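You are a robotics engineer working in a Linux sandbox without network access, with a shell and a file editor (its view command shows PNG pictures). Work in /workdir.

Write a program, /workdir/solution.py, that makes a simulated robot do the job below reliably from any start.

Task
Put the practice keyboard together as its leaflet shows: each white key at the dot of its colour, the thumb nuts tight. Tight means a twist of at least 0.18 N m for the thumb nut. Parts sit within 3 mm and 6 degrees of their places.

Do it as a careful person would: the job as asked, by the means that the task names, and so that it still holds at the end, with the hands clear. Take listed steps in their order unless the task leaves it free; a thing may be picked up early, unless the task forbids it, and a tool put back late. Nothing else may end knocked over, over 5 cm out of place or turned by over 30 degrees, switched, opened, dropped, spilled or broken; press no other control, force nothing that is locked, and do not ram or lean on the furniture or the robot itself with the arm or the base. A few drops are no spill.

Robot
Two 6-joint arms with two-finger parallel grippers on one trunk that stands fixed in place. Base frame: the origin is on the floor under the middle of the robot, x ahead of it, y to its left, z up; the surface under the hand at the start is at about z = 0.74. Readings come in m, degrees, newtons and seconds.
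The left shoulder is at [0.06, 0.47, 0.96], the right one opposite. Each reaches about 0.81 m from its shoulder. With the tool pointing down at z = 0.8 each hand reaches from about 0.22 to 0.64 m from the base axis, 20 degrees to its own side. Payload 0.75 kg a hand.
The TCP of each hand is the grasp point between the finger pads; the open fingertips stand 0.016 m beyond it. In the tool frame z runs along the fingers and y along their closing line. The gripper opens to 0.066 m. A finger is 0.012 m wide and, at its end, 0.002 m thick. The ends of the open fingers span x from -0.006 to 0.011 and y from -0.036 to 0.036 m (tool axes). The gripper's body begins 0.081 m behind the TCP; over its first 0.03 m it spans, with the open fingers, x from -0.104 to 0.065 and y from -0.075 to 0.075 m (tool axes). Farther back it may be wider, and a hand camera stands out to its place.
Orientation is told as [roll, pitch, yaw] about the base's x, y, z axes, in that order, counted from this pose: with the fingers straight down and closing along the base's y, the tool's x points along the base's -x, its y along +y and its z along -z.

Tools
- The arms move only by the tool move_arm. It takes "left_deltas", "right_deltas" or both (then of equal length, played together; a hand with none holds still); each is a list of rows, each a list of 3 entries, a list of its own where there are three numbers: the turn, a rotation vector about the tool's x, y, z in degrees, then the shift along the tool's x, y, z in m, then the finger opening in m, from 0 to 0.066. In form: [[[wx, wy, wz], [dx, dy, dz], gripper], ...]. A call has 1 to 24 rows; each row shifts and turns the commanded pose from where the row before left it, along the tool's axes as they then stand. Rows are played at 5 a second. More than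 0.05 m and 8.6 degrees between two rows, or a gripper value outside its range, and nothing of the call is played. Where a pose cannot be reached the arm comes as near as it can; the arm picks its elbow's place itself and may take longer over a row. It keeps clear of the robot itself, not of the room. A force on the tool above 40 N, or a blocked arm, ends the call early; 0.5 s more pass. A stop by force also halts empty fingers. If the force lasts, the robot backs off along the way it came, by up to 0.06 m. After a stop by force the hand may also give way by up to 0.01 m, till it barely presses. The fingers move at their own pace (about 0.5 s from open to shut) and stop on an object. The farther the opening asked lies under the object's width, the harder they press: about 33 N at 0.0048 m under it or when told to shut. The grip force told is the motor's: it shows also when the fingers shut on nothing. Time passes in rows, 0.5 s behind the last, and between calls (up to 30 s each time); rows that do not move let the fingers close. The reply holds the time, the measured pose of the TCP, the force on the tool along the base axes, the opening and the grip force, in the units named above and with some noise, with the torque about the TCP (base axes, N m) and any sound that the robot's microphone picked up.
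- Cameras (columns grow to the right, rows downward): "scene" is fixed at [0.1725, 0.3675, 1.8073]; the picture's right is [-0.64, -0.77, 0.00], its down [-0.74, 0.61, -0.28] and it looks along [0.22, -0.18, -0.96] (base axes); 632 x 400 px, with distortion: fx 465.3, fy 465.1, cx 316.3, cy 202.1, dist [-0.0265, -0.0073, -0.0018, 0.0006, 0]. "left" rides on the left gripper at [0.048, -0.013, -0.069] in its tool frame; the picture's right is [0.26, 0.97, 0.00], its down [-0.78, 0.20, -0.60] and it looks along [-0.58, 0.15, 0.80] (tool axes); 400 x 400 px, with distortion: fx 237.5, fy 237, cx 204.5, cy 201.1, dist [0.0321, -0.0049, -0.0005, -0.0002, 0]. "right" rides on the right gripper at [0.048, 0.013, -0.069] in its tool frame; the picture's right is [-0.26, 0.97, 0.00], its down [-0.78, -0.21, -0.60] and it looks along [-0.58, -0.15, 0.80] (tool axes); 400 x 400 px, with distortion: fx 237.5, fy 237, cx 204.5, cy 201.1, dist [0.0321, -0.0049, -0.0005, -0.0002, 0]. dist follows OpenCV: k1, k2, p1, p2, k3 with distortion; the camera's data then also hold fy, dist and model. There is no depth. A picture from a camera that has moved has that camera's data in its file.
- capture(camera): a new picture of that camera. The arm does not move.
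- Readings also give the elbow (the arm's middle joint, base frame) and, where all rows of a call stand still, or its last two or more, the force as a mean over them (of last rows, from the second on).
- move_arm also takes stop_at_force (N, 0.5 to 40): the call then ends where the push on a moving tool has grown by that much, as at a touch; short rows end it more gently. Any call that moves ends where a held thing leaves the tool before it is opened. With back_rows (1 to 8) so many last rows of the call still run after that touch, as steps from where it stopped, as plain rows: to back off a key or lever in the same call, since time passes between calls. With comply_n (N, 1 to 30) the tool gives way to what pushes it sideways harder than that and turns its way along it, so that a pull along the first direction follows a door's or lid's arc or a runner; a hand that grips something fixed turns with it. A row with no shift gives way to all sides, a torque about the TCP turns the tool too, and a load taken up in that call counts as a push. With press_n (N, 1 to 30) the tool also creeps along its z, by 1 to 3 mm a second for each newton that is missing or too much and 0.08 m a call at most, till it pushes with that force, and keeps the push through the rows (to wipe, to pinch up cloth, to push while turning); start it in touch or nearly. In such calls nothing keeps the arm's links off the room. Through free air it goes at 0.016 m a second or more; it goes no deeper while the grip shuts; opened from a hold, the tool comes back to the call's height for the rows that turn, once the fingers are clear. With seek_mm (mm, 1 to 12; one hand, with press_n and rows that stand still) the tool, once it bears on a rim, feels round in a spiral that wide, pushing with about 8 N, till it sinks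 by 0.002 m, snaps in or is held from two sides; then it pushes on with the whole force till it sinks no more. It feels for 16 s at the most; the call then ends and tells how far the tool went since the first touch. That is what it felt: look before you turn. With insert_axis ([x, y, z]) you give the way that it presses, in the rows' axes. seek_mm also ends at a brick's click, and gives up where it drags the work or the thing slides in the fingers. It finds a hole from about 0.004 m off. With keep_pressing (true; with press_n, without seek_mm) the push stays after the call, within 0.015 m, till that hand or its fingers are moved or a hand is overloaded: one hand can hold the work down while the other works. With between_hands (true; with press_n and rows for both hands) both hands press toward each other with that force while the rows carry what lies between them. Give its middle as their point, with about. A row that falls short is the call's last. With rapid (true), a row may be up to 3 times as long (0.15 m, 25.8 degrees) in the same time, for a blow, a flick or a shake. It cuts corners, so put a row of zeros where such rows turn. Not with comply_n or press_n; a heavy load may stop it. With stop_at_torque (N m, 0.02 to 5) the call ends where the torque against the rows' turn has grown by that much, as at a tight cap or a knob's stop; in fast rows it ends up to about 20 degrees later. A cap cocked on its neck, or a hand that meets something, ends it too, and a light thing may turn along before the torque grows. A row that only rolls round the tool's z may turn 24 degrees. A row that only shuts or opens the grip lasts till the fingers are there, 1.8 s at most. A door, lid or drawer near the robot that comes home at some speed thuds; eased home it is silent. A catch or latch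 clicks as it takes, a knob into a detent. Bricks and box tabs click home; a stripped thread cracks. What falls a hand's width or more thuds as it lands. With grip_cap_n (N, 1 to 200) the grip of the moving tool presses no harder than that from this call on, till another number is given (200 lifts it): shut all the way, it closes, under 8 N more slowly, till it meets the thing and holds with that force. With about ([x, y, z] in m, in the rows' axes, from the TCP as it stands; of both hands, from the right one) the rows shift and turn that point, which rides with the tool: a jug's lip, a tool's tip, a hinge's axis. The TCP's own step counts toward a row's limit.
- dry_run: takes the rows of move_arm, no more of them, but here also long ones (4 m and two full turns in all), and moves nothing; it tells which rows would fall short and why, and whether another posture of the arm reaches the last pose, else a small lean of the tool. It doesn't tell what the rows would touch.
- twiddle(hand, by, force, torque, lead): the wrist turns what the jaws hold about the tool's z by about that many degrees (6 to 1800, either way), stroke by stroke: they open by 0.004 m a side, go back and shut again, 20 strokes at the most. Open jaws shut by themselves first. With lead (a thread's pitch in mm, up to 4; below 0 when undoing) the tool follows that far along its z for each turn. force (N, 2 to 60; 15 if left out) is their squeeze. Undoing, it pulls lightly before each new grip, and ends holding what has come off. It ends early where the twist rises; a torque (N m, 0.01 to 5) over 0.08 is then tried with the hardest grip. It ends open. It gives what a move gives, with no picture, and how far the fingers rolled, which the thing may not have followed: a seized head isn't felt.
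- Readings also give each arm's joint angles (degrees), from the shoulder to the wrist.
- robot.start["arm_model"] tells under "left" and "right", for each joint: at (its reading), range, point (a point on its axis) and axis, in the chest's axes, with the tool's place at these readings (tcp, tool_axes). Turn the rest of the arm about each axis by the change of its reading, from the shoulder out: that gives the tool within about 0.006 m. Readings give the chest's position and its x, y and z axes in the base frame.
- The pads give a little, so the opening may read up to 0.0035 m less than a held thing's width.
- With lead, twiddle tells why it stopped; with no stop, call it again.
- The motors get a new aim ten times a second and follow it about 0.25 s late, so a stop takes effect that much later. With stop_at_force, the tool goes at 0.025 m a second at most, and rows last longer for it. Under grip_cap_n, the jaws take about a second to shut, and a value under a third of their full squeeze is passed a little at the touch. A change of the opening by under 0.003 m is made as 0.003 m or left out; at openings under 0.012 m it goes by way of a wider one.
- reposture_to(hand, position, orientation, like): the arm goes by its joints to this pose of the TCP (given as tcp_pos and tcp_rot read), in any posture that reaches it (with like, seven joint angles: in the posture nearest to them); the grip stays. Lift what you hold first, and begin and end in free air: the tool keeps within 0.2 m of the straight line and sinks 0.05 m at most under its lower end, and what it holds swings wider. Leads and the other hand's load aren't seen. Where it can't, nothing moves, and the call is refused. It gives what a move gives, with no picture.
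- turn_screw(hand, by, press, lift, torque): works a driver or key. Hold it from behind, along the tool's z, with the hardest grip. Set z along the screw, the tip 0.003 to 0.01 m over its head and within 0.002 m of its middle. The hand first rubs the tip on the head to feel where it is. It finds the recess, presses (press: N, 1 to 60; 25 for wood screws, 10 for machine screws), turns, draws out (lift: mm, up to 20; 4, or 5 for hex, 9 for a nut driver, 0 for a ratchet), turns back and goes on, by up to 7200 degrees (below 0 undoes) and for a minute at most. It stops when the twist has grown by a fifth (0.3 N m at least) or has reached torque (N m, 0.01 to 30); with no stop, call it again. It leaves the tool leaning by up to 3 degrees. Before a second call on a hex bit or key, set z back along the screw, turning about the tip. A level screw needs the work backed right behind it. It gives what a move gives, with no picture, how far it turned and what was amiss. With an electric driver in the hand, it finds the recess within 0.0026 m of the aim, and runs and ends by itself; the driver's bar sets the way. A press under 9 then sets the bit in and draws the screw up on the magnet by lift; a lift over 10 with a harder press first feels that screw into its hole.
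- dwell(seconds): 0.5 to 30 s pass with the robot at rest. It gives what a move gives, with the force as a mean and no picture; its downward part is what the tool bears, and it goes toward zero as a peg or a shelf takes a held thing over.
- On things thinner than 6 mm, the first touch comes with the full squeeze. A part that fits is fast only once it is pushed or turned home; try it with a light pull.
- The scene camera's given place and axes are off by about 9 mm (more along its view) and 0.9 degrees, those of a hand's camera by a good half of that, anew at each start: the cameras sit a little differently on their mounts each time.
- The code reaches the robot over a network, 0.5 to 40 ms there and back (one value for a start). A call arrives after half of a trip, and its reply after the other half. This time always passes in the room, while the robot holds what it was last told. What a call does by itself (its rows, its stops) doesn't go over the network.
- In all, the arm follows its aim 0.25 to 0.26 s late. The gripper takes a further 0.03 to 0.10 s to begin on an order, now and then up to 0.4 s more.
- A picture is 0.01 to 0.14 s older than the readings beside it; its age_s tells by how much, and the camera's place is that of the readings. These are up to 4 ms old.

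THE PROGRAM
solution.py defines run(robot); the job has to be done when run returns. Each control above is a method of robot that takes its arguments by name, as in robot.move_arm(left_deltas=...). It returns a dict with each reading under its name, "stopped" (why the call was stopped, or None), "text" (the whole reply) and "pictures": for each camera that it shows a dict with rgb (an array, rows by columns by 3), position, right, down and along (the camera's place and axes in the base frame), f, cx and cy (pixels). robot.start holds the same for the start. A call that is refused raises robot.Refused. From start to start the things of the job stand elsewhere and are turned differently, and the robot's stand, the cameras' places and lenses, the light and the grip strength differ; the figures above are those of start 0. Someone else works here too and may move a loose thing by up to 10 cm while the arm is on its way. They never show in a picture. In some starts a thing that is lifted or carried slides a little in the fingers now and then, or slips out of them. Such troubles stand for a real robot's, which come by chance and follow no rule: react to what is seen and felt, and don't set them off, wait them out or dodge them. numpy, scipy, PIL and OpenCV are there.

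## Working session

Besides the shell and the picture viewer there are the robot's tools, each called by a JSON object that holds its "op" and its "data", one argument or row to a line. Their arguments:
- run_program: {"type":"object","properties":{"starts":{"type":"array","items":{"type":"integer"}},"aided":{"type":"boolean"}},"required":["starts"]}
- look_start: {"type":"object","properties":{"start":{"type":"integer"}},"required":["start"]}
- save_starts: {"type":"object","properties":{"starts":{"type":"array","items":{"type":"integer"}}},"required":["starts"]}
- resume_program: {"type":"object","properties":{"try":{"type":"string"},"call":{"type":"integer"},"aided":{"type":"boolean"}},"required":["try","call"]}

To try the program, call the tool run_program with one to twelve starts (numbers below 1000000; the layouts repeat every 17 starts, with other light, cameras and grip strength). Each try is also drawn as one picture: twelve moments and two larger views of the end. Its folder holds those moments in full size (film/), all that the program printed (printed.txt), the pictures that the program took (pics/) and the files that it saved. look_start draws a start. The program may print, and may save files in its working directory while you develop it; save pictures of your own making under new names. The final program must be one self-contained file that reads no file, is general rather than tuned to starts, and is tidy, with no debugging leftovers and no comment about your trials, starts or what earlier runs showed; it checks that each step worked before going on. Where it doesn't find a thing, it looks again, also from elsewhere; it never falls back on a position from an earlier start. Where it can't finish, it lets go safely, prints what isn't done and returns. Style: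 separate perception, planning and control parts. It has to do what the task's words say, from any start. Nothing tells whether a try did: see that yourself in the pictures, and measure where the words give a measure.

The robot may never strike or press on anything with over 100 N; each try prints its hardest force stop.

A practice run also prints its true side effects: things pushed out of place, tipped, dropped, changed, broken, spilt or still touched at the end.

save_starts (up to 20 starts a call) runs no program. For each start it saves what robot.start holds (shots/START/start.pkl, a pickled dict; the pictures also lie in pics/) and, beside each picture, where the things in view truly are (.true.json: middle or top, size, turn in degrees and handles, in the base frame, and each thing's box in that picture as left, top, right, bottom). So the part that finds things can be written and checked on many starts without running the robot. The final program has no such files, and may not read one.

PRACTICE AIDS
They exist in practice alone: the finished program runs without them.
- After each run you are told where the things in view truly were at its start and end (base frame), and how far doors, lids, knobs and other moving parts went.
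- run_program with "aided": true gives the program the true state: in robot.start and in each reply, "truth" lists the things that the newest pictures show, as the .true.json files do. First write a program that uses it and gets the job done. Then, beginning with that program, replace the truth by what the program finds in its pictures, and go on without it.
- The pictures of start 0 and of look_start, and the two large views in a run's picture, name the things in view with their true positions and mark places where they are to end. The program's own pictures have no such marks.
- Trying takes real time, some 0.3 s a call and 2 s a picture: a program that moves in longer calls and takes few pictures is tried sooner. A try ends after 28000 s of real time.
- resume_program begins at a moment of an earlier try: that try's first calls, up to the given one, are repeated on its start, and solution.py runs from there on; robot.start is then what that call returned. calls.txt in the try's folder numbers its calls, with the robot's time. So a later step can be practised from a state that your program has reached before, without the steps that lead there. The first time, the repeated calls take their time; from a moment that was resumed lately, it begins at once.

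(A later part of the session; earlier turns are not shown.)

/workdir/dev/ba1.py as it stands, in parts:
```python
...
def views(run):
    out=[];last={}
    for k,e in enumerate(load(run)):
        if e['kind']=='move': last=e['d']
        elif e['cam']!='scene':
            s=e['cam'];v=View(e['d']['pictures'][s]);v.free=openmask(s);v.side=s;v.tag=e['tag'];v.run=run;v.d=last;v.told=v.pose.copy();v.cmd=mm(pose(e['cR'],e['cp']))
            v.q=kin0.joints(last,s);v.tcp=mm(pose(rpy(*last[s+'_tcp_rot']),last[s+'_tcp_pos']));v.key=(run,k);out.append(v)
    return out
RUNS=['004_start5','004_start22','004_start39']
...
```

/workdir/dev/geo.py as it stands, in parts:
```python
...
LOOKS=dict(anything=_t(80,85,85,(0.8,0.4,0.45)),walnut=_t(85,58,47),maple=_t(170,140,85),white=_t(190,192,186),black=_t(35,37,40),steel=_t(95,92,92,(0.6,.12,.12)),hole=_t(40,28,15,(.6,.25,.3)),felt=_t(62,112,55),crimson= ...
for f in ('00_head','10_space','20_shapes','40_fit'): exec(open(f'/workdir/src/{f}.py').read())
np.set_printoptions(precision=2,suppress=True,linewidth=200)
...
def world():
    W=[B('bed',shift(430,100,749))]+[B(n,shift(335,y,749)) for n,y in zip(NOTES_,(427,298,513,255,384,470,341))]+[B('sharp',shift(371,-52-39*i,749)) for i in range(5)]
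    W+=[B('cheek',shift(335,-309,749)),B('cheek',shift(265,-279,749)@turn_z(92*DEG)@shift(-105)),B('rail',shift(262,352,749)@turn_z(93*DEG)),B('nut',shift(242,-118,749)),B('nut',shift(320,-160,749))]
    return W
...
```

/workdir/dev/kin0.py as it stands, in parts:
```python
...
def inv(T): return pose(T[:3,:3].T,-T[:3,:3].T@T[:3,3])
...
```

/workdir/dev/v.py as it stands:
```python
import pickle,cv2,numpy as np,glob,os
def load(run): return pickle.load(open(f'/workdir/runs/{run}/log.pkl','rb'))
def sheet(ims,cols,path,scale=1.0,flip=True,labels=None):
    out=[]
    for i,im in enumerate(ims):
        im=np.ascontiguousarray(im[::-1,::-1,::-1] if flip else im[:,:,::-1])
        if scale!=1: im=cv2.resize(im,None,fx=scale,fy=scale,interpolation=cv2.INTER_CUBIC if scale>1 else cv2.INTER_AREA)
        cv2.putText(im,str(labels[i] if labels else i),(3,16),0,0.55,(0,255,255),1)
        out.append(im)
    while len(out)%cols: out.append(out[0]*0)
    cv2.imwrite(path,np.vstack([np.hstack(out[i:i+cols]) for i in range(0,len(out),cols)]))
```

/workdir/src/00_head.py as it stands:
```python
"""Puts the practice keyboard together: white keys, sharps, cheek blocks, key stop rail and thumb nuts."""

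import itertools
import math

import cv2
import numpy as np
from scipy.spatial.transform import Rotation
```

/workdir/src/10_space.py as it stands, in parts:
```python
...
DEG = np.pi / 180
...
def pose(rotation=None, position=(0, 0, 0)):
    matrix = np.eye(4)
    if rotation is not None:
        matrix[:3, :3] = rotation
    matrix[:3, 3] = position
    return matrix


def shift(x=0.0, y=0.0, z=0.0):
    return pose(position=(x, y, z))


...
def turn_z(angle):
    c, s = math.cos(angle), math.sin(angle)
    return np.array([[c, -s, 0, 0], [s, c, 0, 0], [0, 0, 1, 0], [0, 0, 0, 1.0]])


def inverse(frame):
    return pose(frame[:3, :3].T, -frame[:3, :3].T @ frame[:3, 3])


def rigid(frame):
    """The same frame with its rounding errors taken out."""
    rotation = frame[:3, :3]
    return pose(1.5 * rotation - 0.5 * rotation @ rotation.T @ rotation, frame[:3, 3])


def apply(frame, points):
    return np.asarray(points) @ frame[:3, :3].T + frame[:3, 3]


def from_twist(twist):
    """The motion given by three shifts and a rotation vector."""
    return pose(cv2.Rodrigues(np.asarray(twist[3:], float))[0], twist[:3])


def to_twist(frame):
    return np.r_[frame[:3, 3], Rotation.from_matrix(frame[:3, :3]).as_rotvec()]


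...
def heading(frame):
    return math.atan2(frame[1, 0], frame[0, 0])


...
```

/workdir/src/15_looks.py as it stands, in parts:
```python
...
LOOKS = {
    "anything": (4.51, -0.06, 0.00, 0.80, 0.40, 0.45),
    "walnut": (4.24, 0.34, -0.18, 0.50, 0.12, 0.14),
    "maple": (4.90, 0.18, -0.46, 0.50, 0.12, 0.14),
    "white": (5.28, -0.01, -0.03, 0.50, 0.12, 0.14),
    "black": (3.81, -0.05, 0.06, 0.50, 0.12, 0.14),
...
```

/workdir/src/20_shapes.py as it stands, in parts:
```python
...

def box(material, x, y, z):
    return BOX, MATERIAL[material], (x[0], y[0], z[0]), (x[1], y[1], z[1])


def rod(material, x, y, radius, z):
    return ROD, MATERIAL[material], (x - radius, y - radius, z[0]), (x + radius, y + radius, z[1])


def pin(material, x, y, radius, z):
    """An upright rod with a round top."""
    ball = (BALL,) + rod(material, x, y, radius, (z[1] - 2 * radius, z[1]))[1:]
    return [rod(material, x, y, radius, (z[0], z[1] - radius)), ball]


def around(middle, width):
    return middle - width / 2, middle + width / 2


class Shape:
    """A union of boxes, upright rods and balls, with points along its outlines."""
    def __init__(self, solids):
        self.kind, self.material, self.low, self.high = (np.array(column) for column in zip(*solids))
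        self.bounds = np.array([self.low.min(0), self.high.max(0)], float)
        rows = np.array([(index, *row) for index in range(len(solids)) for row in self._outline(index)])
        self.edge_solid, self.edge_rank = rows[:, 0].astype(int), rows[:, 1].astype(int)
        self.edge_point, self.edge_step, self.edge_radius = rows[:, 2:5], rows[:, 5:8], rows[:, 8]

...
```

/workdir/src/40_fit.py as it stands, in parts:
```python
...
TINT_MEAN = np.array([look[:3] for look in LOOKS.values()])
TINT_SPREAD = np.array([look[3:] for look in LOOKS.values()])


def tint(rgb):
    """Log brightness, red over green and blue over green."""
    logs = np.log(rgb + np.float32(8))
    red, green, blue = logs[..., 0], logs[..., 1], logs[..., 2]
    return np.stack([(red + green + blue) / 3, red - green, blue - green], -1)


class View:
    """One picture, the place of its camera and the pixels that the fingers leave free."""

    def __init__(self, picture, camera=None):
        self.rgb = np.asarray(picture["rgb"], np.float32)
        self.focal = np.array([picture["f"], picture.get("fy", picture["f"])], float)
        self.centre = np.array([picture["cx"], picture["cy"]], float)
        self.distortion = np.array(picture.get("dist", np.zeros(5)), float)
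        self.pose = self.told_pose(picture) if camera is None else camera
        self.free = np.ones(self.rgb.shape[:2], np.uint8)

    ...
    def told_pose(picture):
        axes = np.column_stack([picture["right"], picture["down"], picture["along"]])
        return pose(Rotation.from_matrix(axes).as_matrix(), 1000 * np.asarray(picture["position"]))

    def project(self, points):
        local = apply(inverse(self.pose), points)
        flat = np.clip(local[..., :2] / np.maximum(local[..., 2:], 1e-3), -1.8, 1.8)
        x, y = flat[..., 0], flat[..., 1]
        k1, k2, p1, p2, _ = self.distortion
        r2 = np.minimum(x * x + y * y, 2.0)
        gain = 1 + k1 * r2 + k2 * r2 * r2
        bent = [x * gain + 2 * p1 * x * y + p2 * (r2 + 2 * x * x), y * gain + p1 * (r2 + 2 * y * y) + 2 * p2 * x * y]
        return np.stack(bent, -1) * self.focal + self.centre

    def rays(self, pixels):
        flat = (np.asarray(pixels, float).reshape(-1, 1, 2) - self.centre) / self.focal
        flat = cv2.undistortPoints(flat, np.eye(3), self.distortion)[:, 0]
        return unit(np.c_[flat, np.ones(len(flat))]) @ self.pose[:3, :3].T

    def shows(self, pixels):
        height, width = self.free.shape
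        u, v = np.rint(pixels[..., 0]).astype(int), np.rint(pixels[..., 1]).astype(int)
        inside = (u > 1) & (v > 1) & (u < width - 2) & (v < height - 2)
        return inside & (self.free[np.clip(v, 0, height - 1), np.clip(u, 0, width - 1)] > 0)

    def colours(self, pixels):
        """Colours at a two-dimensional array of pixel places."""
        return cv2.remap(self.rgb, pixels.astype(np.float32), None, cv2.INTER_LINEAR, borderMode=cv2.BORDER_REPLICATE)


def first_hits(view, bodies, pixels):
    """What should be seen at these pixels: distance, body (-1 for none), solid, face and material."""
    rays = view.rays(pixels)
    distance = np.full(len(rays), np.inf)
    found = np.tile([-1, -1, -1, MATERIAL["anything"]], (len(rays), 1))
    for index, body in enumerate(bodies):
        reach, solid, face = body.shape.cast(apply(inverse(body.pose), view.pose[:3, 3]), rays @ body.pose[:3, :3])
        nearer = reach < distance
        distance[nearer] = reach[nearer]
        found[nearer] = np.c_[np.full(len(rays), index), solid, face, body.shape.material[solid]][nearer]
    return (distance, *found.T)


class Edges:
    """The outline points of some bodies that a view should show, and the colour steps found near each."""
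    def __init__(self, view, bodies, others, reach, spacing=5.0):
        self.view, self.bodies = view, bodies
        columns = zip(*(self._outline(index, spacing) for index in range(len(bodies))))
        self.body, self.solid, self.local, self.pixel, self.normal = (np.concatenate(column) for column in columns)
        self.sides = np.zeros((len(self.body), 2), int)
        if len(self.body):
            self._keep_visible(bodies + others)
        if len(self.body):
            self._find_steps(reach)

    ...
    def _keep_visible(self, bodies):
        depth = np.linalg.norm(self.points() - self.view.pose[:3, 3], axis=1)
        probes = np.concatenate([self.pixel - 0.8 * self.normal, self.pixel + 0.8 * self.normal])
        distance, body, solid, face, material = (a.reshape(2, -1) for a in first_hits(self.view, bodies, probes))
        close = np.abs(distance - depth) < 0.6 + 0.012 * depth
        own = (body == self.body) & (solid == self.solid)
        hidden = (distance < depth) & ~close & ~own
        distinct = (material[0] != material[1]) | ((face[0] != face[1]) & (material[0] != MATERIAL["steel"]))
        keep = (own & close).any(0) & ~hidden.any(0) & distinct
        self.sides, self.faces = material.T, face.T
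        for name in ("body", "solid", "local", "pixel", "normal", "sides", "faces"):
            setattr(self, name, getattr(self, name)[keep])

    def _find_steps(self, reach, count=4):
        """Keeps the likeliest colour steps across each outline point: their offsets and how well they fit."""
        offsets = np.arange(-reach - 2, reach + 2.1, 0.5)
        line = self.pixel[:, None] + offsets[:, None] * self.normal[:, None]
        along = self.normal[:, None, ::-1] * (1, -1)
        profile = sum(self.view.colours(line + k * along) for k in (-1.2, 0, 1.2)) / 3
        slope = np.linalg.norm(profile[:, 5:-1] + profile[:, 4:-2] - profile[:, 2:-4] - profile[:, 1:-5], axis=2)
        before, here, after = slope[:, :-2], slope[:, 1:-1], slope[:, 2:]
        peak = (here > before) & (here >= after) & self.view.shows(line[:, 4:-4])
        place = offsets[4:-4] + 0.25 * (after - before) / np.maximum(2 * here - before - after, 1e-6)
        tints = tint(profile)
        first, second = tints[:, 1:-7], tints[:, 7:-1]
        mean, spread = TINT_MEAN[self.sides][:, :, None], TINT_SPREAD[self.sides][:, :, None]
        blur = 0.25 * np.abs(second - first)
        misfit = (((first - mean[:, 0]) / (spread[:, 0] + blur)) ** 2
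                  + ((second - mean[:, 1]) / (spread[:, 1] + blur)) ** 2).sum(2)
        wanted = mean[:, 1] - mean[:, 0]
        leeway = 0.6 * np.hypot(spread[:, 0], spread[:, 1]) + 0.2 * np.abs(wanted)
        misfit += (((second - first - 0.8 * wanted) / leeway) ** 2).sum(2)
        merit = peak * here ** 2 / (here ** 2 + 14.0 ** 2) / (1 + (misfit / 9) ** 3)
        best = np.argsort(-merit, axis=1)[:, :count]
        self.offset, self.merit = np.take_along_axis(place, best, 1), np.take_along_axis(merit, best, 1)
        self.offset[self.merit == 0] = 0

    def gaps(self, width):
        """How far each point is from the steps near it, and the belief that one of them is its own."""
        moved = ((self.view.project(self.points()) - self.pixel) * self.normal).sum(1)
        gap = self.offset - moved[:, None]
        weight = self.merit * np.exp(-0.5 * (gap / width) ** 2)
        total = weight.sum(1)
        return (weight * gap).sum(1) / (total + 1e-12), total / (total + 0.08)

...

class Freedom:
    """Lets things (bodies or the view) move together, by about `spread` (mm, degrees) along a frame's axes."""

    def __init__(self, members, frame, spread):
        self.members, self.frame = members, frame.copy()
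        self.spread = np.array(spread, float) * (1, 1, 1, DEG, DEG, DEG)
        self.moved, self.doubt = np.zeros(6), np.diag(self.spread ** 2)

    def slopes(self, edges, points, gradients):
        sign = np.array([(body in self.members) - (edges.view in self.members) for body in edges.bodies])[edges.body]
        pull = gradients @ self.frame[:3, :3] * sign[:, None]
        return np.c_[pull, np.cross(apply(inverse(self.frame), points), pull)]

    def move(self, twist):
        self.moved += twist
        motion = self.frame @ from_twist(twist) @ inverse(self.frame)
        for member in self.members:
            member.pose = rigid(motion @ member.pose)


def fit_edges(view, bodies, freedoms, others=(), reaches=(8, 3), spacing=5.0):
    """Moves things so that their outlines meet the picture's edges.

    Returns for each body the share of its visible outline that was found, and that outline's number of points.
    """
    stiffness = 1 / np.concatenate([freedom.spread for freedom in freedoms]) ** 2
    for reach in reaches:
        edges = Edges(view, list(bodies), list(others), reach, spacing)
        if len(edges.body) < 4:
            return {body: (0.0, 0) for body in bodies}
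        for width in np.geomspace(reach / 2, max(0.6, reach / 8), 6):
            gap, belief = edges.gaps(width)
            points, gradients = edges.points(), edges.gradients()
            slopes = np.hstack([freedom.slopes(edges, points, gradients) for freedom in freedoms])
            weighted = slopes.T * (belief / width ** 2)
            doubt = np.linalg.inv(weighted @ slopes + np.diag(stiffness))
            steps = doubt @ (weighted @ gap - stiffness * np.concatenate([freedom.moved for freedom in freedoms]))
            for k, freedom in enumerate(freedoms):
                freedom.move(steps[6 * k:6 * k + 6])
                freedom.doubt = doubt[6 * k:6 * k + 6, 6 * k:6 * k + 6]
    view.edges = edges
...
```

```bash
cd /workdir
cat > dev/c1.py <<'E'
# colour statistics of the materials from the calibration views
from ba1 import *
C=pickle.load(open('dev/cams2.pkl','rb'));W=world();names=list(LOOKS)
for run in RUNS:
  for side in('left','right'):
    acc={}
    for v in views(run):
        if v.side!=side or v.key not in C or v.tag[0]=='j': continue
        v.pose=C[v.key];P=np.mgrid[2:400:3,2:400:3].T.reshape(-1,2).astype(float);n=133
        d,b,s,f,m=first_hits(v,W,P);r=v.rays(P);g=v.pose[:3,3]+r*((749-v.pose[2,3])/r[:,2:])
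        m[(b<0)&(g[:,0]>225)&(g[:,0]<540)&(g[:,1]>-300)&(g[:,1]<520)&(r[:,2]<0)]=len(names)
        lab=(m*2+((f!=2)&(b>=0))).reshape(n,n).astype(np.uint8);ok=(cv2.erode(lab,None)==cv2.dilate(lab,None)).ravel()&v.shows(P)
        t=tint(cv2.blur(v.rgb,(3,3)))[P[:,1].astype(int),P[:,0].astype(int)]
        for k in np.unique(lab): acc.setdefault(k,[]).append(t[ok&(lab.ravel()==k)])
    for k in sorted(acc):
        a=np.concatenate(acc[k])
        if len(a)>20: globals().setdefault('R',{}).setdefault(k,[]).append(np.r_[np.median(a,0),(np.percentile(a,84,0)-np.percentile(a,16,0))/2])
for k in sorted(R):
    a=np.array(R[k]);print('%-9s'%(names+['mat'])[k//2],'side' if k%2 else 'top ',len(a),a.mean(0),'between',a[:,:3].std(0))
E
python3 dev/c1.py; python3 -c "
import pickle,numpy as np
np.set_printoptions(precision=1,suppress=True)
for k,v in pickle.load(open('/workdir/dev/mounts.pkl','rb')).items(): print(k,v[:3,3])"
```

```text
anything  top  6 [ 4.85  0.11 -0.1   0.43  0.14  0.18] between [0.05 0.06 0.03]
walnut    top  6 [ 4.38  0.27 -0.2   0.16  0.05  0.06] between [0.13 0.03 0.02]
walnut    side 6 [ 4.25  0.28 -0.21  0.29  0.05  0.06] between [0.08 0.03 0.02]
maple     top  6 [ 5.15  0.16 -0.31  0.06  0.01  0.02] between [0.08 0.02 0.02]
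maple     side 6 [ 4.23  0.2  -0.35  0.3   0.04  0.05] between [0.09 0.03 0.02]
white     top  6 [ 5.47 -0.01 -0.02  0.03  0.    0.01] between [0.07 0.01 0.02]
white     side 6 [ 4.54  0.01 -0.07  0.16  0.01  0.02] between [0.09 0.02 0.02]
black     top  3 [ 4.05 -0.02 -0.01  0.16  0.01  0.02] between [0.06 0.03 0.01]
black     side 6 [ 3.35 -0.09  0.05  0.28  0.04  0.02] between [0.15 0.06 0.02]
steel     side 6 [ 4.57  0.02 -0.03  0.29  0.05  0.03] between [0.08 0.03 0.01]
hole      top  5 [ 3.23  0.24 -0.41  0.55  0.06  0.14] between [0.15 0.04 0.02]
felt      top  6 [ 4.55 -0.41 -0.43  0.06  0.01  0.01] between [0.07 0.03 0.01]
crimson   top  3 [4.14 0.85 0.04 0.05 0.02 0.01] between [0.12 0.03 0.02]
red       top  6 [ 4.64  0.6  -0.04  0.12  0.09  0.02] between [0.22 0.18 0.04]
red       side 3 [ 3.89  0.79 -0.05  0.17  0.09  0.03] between [0.05 0.03 0.02]
brass     top  3 [ 4.6   0.15 -0.64  0.2   0.16  0.36] between [0.08 0.03 0.02]
brass     side 2 [ 4.21 -0.16  0.06  0.19  0.12  0.35] between [0.01 0.01 0.  ]
lead      top  6 [ 4.76 -0.04  0.04  0.05  0.01  0.01] between [0.13 0.02 0.02]
do        top  6 [ 5.02  0.35 -0.02  0.3   0.28  0.01] between [0.15 0.08 0.02]
re        top  6 [ 4.75  0.47 -0.54  0.21  0.03  0.08] between [0.1  0.05 0.11]
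mi        top  6 [ 4.91  0.16 -0.78  0.24  0.01  0.1 ] between [0.08 0.03 0.06]
fa        top  6 [ 4.95 -0.16 -0.17  0.38  0.16  0.16] between [0.11 0.03 0.03]
sol       top  6 [ 4.79 -0.44 -0.    0.29  0.26  0.01] between [0.13 0.09 0.02]
la        top  6 [ 4.78 -0.2   0.26  0.38  0.15  0.16] between [0.12 0.05 0.04]
si        top  6 [4.89 0.14 0.19 0.36 0.13 0.18] between [0.1  0.03 0.04]
mat       top  6 [ 4.45 -0.17  0.08  0.31  0.03  0.03] between [0.12 0.03 0.02]
('004_start5', 'left') [ 46.8 -13.5 -75.7]
('004_start5', 'right') [ 42.7  12.4 -69.8]
('004_start22', 'left') [ 48.9  -9.2 -66.5]
('004_start22', 'right') [ 45.7  13.3 -64.8]
('004_start39', 'left') [ 46.1 -18.1 -63.5]
('004_start39', 'right') [ 54.8  18.5 -79.7]
```

View /workdir/runs/005_start5/film.png

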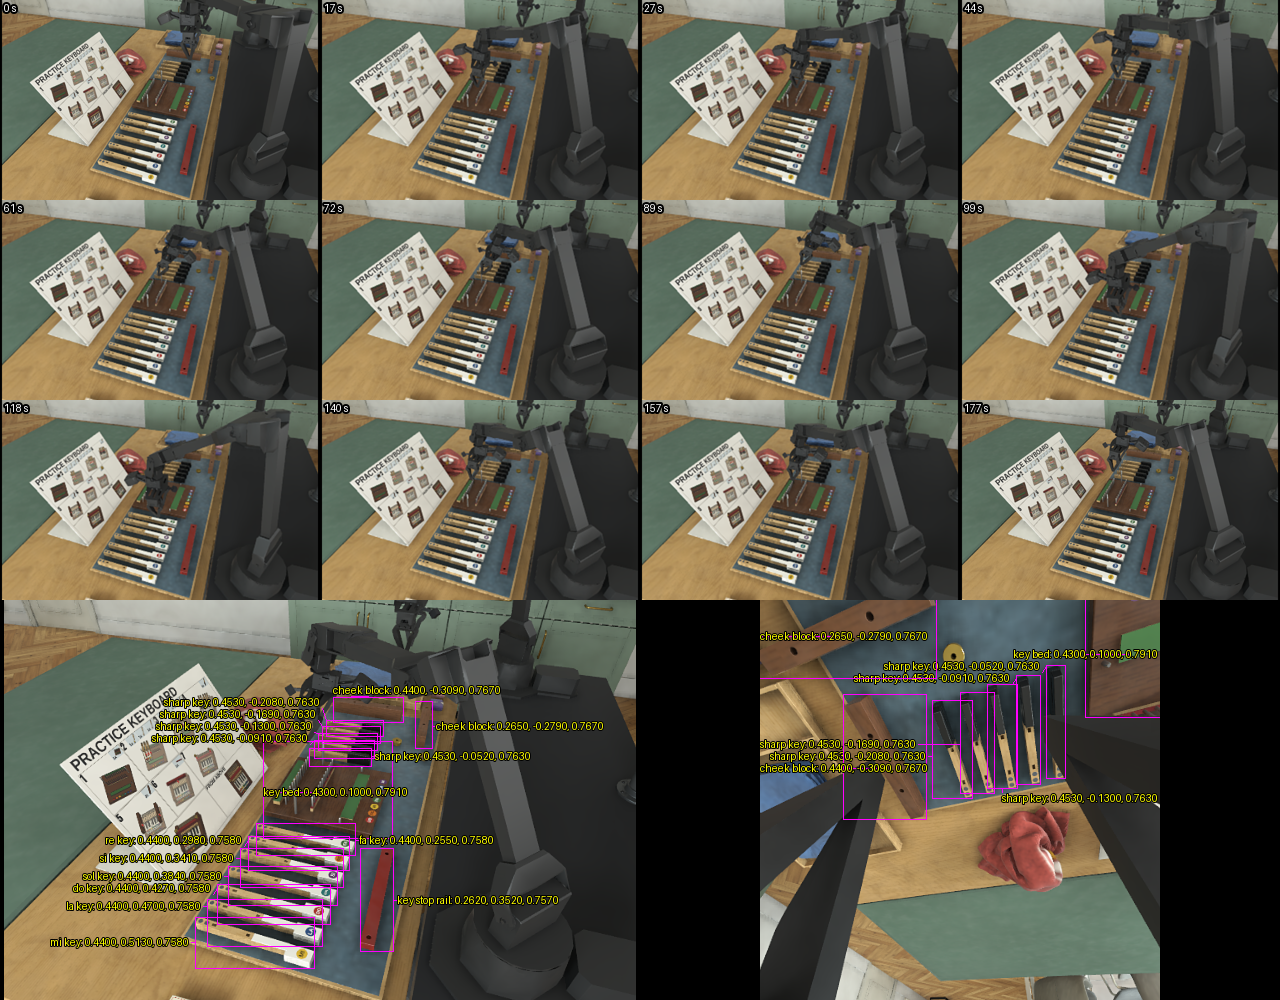

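```bash
cd /workdir; mkdir -p old; cp -r src old/src0; sed -i "s#/workdir/src/#/workdir/old/src0/#" dev/geo.py
cat > src/15_looks.py <<'E'

# ======================================================================
# The kit: what each part looks like and where it belongs
# ======================================================================

# Each material's log brightness, red over green and blue over green when it faces up, then the spread of the three.
LOOKS = {
    "anything": (4.50, -0.03, -0.03, 0.80, 0.30, 0.30),
    "mat": (4.30, -0.18, 0.08, 0.50, 0.07, 0.06),
    "walnut": (4.36, 0.28, -0.20, 0.30, 0.09, 0.08),
    "maple": (5.10, 0.17, -0.33, 0.25, 0.07, 0.09),
    "white": (5.42, -0.01, -0.03, 0.20, 0.05, 0.06),
    "black": (3.90, -0.03, 0.00, 0.35, 0.05, 0.05),
    "steel": (4.90, 0.02, -0.03, 0.50, 0.08, 0.07),
    "hole": (3.30, 0.24, -0.30, 0.55, 0.22, 0.25),
    "felt": (4.52, -0.43, -0.45, 0.30, 0.13, 0.13),
    "crimson": (4.15, 0.85, 0.04, 0.30, 0.18, 0.08),
    "red": (4.55, 0.72, -0.04, 0.35, 0.20, 0.08),
    "brass": (4.65, 0.16, -0.78, 0.40, 0.09, 0.20),
    "lead": (4.76, -0.03, 0.03, 0.30, 0.07, 0.09),
    "do": (4.65, 0.85, -0.03, 0.30, 0.20, 0.09),
    "re": (4.85, 0.50, -0.62, 0.30, 0.11, 0.18),
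    "mi": (4.98, 0.16, -0.90, 0.30, 0.08, 0.25),
    "fa": (4.58, -0.48, -0.42, 0.30, 0.15, 0.13),
    "sol": (4.66, -0.70, 0.01, 0.30, 0.20, 0.08),
    "la": (4.56, -0.36, 0.48, 0.30, 0.12, 0.15),
    "si": (4.62, 0.33, 0.50, 0.30, 0.12, 0.15),
}
MATERIAL = {name: index for index, name in enumerate(LOOKS)}
BOX, ROD, BALL = range(3)

E
python3 - <<'E'
s=open('src/20_shapes.py').read()
s=s[s.index('\ndef box('):]
s+='''    def gaps(self, points):
        """The distance of each point from the solids' boxes; below zero inside."""
        beyond = np.maximum(self.low - points[:, None], points[:, None] - self.high)
        return (np.linalg.norm(np.maximum(beyond, 0), axis=2) + np.minimum(beyond.max(2), 0)).min(1)

'''
s=s.replace('''        self.bounds = np.array([self.low.min(0), self.high.max(0)], float)
''','''        self.bounds = np.array([self.low.min(0), self.high.max(0)], float)
        self.middle, self.size = self.bounds.mean(0), self.bounds[1] - self.bounds[0]
        self.corners = np.array(list(itertools.product(*self.bounds.T)))
''')
open('src/20_shapes.py','w').write(s)
E
cat > src/22_kit.py <<'E'

# The bed's frame: x away from the player, y to the left, the origin in the middle of its underside.
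# A part's frame: x along it, from its front end on, and z up from its underside.
NOTES = ("do", "re", "mi", "fa", "sol", "la", "si")
PIN_Y = [(5.5 - k) * 13.71 for k in range(12)]
NOTE_Y = dict(zip(NOTES, (PIN_Y[k] for k in (0, 2, 4, 5, 7, 9, 11))))
SHARP_Y = [PIN_Y[k] for k in (1, 3, 6, 8, 10)]
DOT_Y = {note: (3 - k) * 23.5 for k, note in enumerate(NOTES)}
BED_TOP, KEY_SEAT, KEY_HEIGHT, CHEEK_HEIGHT, RAIL_HEIGHT, NUT_HEIGHT = 16.5, 25.8, 18.0, 36.0, 16.0, 14.5
BALANCE_X, BALANCE_TOP, GUIDE_X, GUIDE_TOP = 19.4, 53.6, 82.5, 47.5
STUD_X, STUD_Y, STUD_TOP, DOWEL_X, DOWEL_TOP = 50.6, 98.0, 85.0, -50.2, 30.5
PRINT = 0.03


def bed_shape():
    width = around(0, 165.4)
    solids = [box("walnut", around(0, 243.4), around(0, 222.6), (0, BED_TOP)),
              box("felt", (-74, -46), width, (BED_TOP, 19.5)),
              box("maple", around(BALANCE_X, 6.5), width, (BED_TOP, KEY_SEAT - 0.3)),
              box("crimson", around(BALANCE_X, 6.5), width, (KEY_SEAT - 0.3, KEY_SEAT)),
              box("maple", (94.6, 110.9), width, (BED_TOP, 26.2)),
              box("felt", (94.6, 110.9), width, (26.2, 26.5))]
    solids += [rod(note, -109.2, y, 9, (BED_TOP - 2, BED_TOP + PRINT)) for note, y in DOT_Y.items()]
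    for y in PIN_Y:
        solids += pin("steel", BALANCE_X, y, 1.5, (KEY_SEAT, BALANCE_TOP))
        solids += pin("steel", GUIDE_X, y, 1.5, (BED_TOP, GUIDE_TOP))
    for y in (-STUD_Y, STUD_Y):
        solids += [rod("steel", STUD_X, y, 2.7, (BED_TOP, STUD_TOP))]
        solids += pin("steel", DOWEL_X, y, 2.6, (BED_TOP, DOWEL_TOP))
    return Shape(solids)


def key_fittings(hole_x):
    through = (-PRINT, KEY_HEIGHT + PRINT)
    return [box("hole", around(hole_x, 6.4), around(0, 4.55), through),
            box("hole", around(hole_x + 63, 8.3), around(0, 4.45), through),
            rod("lead", hole_x + 77.1, 0, 4, (KEY_HEIGHT - 2, through[1])),
            rod("lead", hole_x + 89.1, 0, 4, (KEY_HEIGHT - 2, through[1]))]


def white_key_shape(note):
    head, tail, body = DOT_Y[note] - NOTE_Y[note], around(0, 13), (0, KEY_HEIGHT)
    return Shape([box("white", (0, 44.3), around(head, 21.5), body),
                  box("white", (44.3, 105.2), tail, (KEY_HEIGHT - 0.4, KEY_HEIGHT)),
                  box("maple", (44.3, 105.2), tail, (0, KEY_HEIGHT - 0.4)),
                  box("maple", (105.2, 210), tail, body),
                  rod(note, 16.9, head, 8.8, (KEY_HEIGHT - 2, KEY_HEIGHT + PRINT))] + key_fittings(114.25))


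def sharp_shape():
    tail, body = around(0, 12.5), (0, KEY_HEIGHT)
    return Shape([box("black", (0, 58.5), tail, body), box("black", (3, 58.5), around(0, 10), (KEY_HEIGHT, 28.6)),
                  box("maple", (58.5, 163.6), tail, body)] + key_fittings(67.7))


def bar_shape(material, length, width, height, holes):
    return Shape([box(material, (0, length), around(0, width), (0, height))]
                 + [rod("hole", x, 0, radius, (-PRINT, height + PRINT)) for x, radius in holes])


def nut_shape():
    return Shape([rod("brass", 0, 0, 12.2, (4.5, NUT_HEIGHT)), rod("brass", 0, 0, 7, (0, 4.5)),
                  rod("hole", 0, 0, 3, (-PRINT, NUT_HEIGHT + PRINT))])


SHAPES = {"bed": bed_shape(), **{note: white_key_shape(note) for note in NOTES}, "sharp": sharp_shape(),
          "cheek": bar_shape("walnut", 210, 24.8, CHEEK_HEIGHT, ((45, 3.7), (145.8, 3.7))),
          "rail": bar_shape("red", 222, 23.8, RAIL_HEIGHT, ((13, 3.85), (209, 3.85))), "nut": nut_shape()}


class Part:
    """One thing of the kit. Its pose is None while it isn't known where the thing is."""

    def __init__(self, name, place=None):
        self.name, self.shape, self.pose = name, SHAPES[name], place
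        self.kind = "key" if name in NOTES else name

    @property
    def middle(self):
        return apply(self.pose, self.shape.middle)

E
cat > src/32_hand.py <<'E'

# A finger's outline from its tip up: z, then its span in x and its thickness, in the tool's frame.
FINGER = np.array([(15, -2, 8.5, 2.5), (-48, -10.5, 26, 20), (-59, -12, 33.5, 22), (-80, -12, 27.5, 22)], float)
PAD_MIDDLE, PAD_GIVE = 3.0, 0.7
HAND_BLOCKS = (((35, 68), (-30, 30), (-111, -62)), ((-35, 35), (-75, 75), (-111, -81)),
               ((-106, -35), (-25, 25), (-140, -92)), ((-30, 30), (-35, 35), (-220, -111)))


def finger_slice(z, opening, side):
    """The two opposite corners of a cut through one finger."""
    left, right, thickness = (np.interp(-z, -FINGER[:, 0], FINGER[:, k]) for k in (1, 2, 3))
    pad = opening / 2 + PAD_GIVE
    return (left, right), (side * pad, side * (pad + thickness)), (z, z)


def box_skin(spans, spacing):
    """Points all over the faces of a box."""
    axes = [np.linspace(low, high, int(np.ceil(abs(high - low) / spacing)) + 1) for low, high in spans]
    grid = np.array(list(itertools.product(*axes)))
    return grid[((grid == grid[0]) | (grid == grid[-1])).any(1)]


@functools.lru_cache(maxsize=None)
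def hand_points(opening):
    """Points on the hand, and how much more room than the fingertips each of them should be given."""
    fingers = [box_skin(finger_slice(z, opening, side), 4 if z > -10 else 9)
               for z in (15, 11, 7, 2, -4, -12, -21, -30, -39, -48, -59, -70) for side in (-1, 1)]
    points = np.concatenate(fingers + [box_skin(spans, 16) for spans in HAND_BLOCKS])
    return points, np.interp(-points[:, 2], (-15, 0, 60, 80), (0, 0.5, 4, 7))

E
python3 - <<'E'
s=open('src/00_head.py').read().replace('import itertools','import functools\nimport itertools');open('src/00_head.py','w').write(s)
s=open('src/30_kinematics.py').read()
s+='''    def camera(self, joints):
        return self.tool(joints) @ self.mount

'''
open('src/30_kinematics.py','w').write(s)
s=open('src/40_fit.py').read()
s=s.replace('''TINT_SPREAD = np.array([look[3:] for look in LOOKS.values()])
''','''TINT_SPREAD = np.array([look[3:] for look in LOOKS.values()])
''')
s=s.replace('''class View:
''','''def expected_tint(material, shade):
    """The mean and the spread of a material's tint; shade runs from 0 (facing up) to 1 (facing sideways)."""
    shade = shade[..., None] * (1, 0, 0)
    darker = np.where(material == MATERIAL["walnut"], 0.25, 0.7)[..., None]
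    return TINT_MEAN[material] - darker * shade, TINT_SPREAD[material] + 0.15 * shade


class View:
''')
s=s.replace('''    def __init__(self, picture, camera=None):
        self.rgb = np.asarray(picture["rgb"], np.float32)
''','''    def __init__(self, picture, kinematics=None, joints=None):
        self.rgb, self.kinematics, self.joints = np.ascontiguousarray(picture["rgb"], np.uint8), kinematics, joints
''').replace('self.told_pose(picture) if camera is None else camera','kinematics.camera(joints) if kinematics else self.told_pose(picture)')
s=s.replace('''        return cv2.remap(self.rgb, pixels.astype(np.float32), None, cv2.INTER_LINEAR, borderMode=cv2.BORDER_REPLICATE)
''','''        found = cv2.remap(self.rgb, pixels.astype(np.float32), None, cv2.INTER_LINEAR, borderMode=cv2.BORDER_REPLICATE)
        return found.astype(np.float32)

    def blank(self, mask, points, border):
        """Clears, in a mask of this picture, whatever the hull of these points covers."""
        points = points[apply(inverse(self.pose), points)[:, 2] > 1]
        if len(points) > 2:
            hull = cv2.convexHull(np.rint(self.project(points)).astype(np.int32))
            cv2.fillConvexPoly(mask, hull, 0)
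            cv2.polylines(mask, [hull], True, 0, 2 * border + 1)

    def hide_fingers(self, opening, border=6):
        tool = self.pose @ inverse(self.kinematics.mount)
        self.free[:] = 1
        for side, span in itertools.product((-1, 1), ((15, -48), (-48, -80))):
            corners = [c for z in np.linspace(*span, 16) for c in itertools.product(*finger_slice(z, opening, side))]
            self.blank(self.free, apply(tool, corners), border)
''')
s=s.replace('''        flat = np.clip(local[..., :2] / np.maximum(local[..., 2:], 1e-3), -1.8, 1.8)
        x, y = flat[..., 0], flat[..., 1]
''','''        depth = np.maximum(local[..., 2], 1e-3 + np.hypot(local[..., 0], local[..., 1]) / 6)
        x, y = local[..., 0] / depth, local[..., 1] / depth
''')
s=s.replace('''distance, body (-1 for none), solid, face and material."""
    rays = view.rays(pixels)
    distance = np.full(len(rays), np.inf)
''','''distance, shade, body (-1 for none), solid, face and material."""
    rays = view.rays(pixels)
    distance, shade = np.full(len(rays), np.inf), np.zeros(len(rays))
''').replace('''        distance[nearer] = reach[nearer]
        found[nearer] = np.c_[np.full(len(rays), index), solid, face, body.shape.material[solid]][nearer]
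    return (distance, *found.T)''','''        if nearer.any():
            solid, face = solid[nearer], face[nearer]
            distance[nearer], shade[nearer] = reach[nearer], 1 - np.abs(body.pose[2, face])
            found[nearer] = np.c_[np.full(len(solid), index), solid, face, body.shape.material[solid]]
    return (distance, shade, *found.T)''')
s=s.replace('''        self.sides = np.zeros((len(self.body), 2), int)
''','''        self.offset = self.merit = np.zeros((0, 1))
''').replace('distance, body, solid, face, material = (a.reshape(2, -1) for a in first_hits(self.view, bodies, probes))','''hits = first_hits(self.view, bodies, probes)
        distance, shade, body, solid, face, material = (column.reshape(2, -1) for column in hits)''')
s=s.replace('self.sides, self.faces = material.T, face.T','self.sides, self.shades = material.T, shade.T').replace('"sides", "faces")','"sides", "shades")')
s=s.replace('''        mean, spread = TINT_MEAN[self.sides][:, :, None], TINT_SPREAD[self.sides][:, :, None]
''','''        mean, spread = expected_tint(self.sides[:, :, None], self.shades[:, :, None])
        spread = spread + (0.15, 0.04, 0.05)
''')
s=s[:s.index('class Freedom:')]+'''class Freedom:
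    """Lets things (bodies or views) move together, by about `spread` (mm, degrees) along a frame's axes."""

    def __init__(self, members, frame, spread):
        self.members, self.frame = members, frame.copy()
        self.spread = np.array(spread, float) * (1, 1, 1, DEG, DEG, DEG)
        self.moved, self.doubt = np.zeros(6), self.spread.copy()

    def slopes(self, edges, points, gradients):
        sign = np.array([(body in self.members) - (edges.view in self.members) for body in edges.bodies])[edges.body]
        if not sign.any():
            return None
        pull = gradients @ self.frame[:3, :3] * sign[:, None]
        return np.c_[pull, np.cross(apply(inverse(self.frame), points), pull)]

    def move(self, twist):
        self.moved += twist
        motion = self.frame @ from_twist(twist) @ inverse(self.frame)
        for member in self.members:
            member.pose = rigid(motion @ member.pose)


def slack(view, distance=1.2, angle=0.35):
    """The freedom of a hand's camera to be a little off the place that its arm's joints give."""
    freedom = Freedom([view], view.kinematics.camera(view.joints), [distance] * 3 + [angle] * 3)
    freedom.moved = to_twist(inverse(freedom.frame) @ view.pose)
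    return freedom


def resting(parts, distance, angle, lift=0.3, tilt=0.15):
    """The freedom of things to slide on what they lie on, and to sit a little higher or askew."""
    first = parts[0]
    frame = shift(*first.middle) @ turn_z(heading(first.pose))
    length, width, _ = first.shape.size
    return Freedom(parts, frame, (distance, distance, lift, tilt * min(4.0, length / width), tilt, angle))


class Calibration:
    """The freedom of an arm's errors, which move all of its views."""

    def __init__(self, kinematics, views):
        self.kinematics, self.spread, self.moved = kinematics, kinematics.ERROR_SPREAD, kinematics.errors
        self.effects = {view: self._effects(view.joints) for view in views if view.kinematics is kinematics}

    def _effects(self, joints):
        back, columns = inverse(self.kinematics.camera(joints)), []
        for nudge in 0.01 * np.eye(len(self.spread)):
            self.kinematics.errors += nudge
            columns.append(to_twist(back @ self.kinematics.camera(joints)) / 0.01)
            self.kinematics.errors -= nudge
        return np.column_stack(columns)

    def slopes(self, edges, points, gradients):
        if edges.view not in self.effects:
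            return None
        return slack(edges.view).slopes(edges, points, gradients) @ self.effects[edges.view]

    def move(self, step):
        offsets = {view: inverse(self.kinematics.camera(view.joints)) @ view.pose for view in self.effects}
        self.kinematics.errors += step
        for view, offset in offsets.items():
            view.pose = rigid(self.kinematics.camera(view.joints) @ offset)


def improve(outlines, freedoms, width):
    """One Gauss-Newton step of all freedoms toward the colour steps."""
    stiffness = 1 / np.concatenate([freedom.spread for freedom in freedoms]) ** 2
    columns = np.split(np.arange(len(stiffness)), np.cumsum([len(freedom.spread) for freedom in freedoms])[:-1])
    matrix, pull = np.diag(stiffness), -stiffness * np.concatenate([freedom.moved for freedom in freedoms])
    for edges in outlines:
        gap, belief = edges.gaps(width)
        points, gradients = edges.points(), edges.gradients()
        blocks = [(own, freedom.slopes(edges, points, gradients)) for own, freedom in zip(columns, freedoms)]
        blocks = [block for block in blocks if block[1] is not None]
        if blocks:
            used, slopes = (np.hstack(column) for column in zip(*blocks))
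            weighted = slopes.T * (belief / (1.5 * width) ** 2)
            matrix[np.ix_(used, used)] += weighted @ slopes
            pull[used] += weighted @ gap
    doubt = np.linalg.inv(matrix)
    for own, freedom in zip(columns, freedoms):
        freedom.move(doubt[own] @ pull)
        freedom.doubt = np.sqrt(doubt[own, own])


Support = collections.namedtuple("Support", "share count")


def fit_edges(views, bodies, freedoms, others=(), reaches=(8, 3), spacing=5.0):
    """Moves things so that their outlines meet the pictures' edges; `others` only hide what is behind them.

    Returns for each body the share of its visible outline that was found, and that outline's number of points.
    """
    outlines = []
    for reach in reaches:
        outlines = [Edges(view, list(bodies), list(others), reach, spacing) for view in views]
        outlines = [edges for edges in outlines if len(edges.body)]
        if outlines and freedoms:
            for width in np.geomspace(reach / 2, max(0.6, reach / 8), 5):
                improve(outlines, freedoms, width)
    counts, found = np.zeros(len(bodies), int), np.zeros(len(bodies))
    for edges in outlines:
        counts += np.bincount(edges.body, minlength=len(bodies))
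        found += np.bincount(edges.body, edges.gaps(0.7)[1], len(bodies))
    return {body: Support(found[k] / max(counts[k], 1), counts[k]) for k, body in enumerate(bodies)}

'''
open('src/40_fit.py','w').write(s)
s=open('src/00_head.py').read().replace('import functools','import collections\nimport functools');open('src/00_head.py','w').write(s)
E
cat > dev/lib.py <<'E'
# loads the program's sections + drawing helpers for offline work
import os; os.environ['OPENBLAS_NUM_THREADS']='1'
import sys,glob,json,time,pickle; sys.path.insert(0,'/workdir/dev')
from v import sheet,load
for f in sorted(glob.glob('/workdir/src/*.py')): exec(compile(open(f).read(),f,'exec'))
np.set_printoptions(precision=2,suppress=True,linewidth=200)
exec(open('/workdir/dev/draw.py').read())
E
cat > dev/draw.py <<'E'
def overlay(view,bodies,z=2,spacing=5):
    im=view.rgb.copy();im[view.free==0,2]+=30
    im=cv2.resize(im,None,fx=z,fy=z,interpolation=cv2.INTER_CUBIC)
    if bodies:
        E=Edges(view,list(bodies),[],3,spacing)
        if len(E.body):
            for p,w in zip(view.project(E.points()),E.gaps(0.7)[1]): cv2.circle(im,tuple(np.rint(((p+.5)*z-.5)*4).astype(int).tolist()),2+int(z),(0,255,0) if w>.5 else (255,0,255),-1,cv2.LINE_AA,2)
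    return im
def brief(T):
    return '(%.1f %.1f %.1f | %.1f %.1f %.1f)'%(*T[:3,3],*Rotation.from_matrix(T[:3,:3]).as_euler('xyz',degrees=True))
E
cat > /tmp/a.py <<'E'
import sys; sys.path.insert(0,'dev')
from lib import *
M=pickle.load(open('dev/mounts.pkl','rb'));C=pickle.load(open('dev/cams2.pkl','rb'));ims=[]
class K: pass
for run in('004_start5','004_start39'):
  n=0
  for k,e in enumerate(load(run)):
    if e['kind']=='move': last=e['d']
    elif e['tag']=='fing':
        n+=1
        if n%6 not in(1,5): continue
        s=e['cam'];v=View(e['d']['pictures'][s]);v.kinematics=K();v.kinematics.mount=M[run,s];v.hide_fingers(1000*last[s+'_grip_width']);ims.append(overlay(v,[],1))
sheet(ims,4,'pics/a.png',.75)
E
python3 /tmp/a.py
```

```text
(no output)
```

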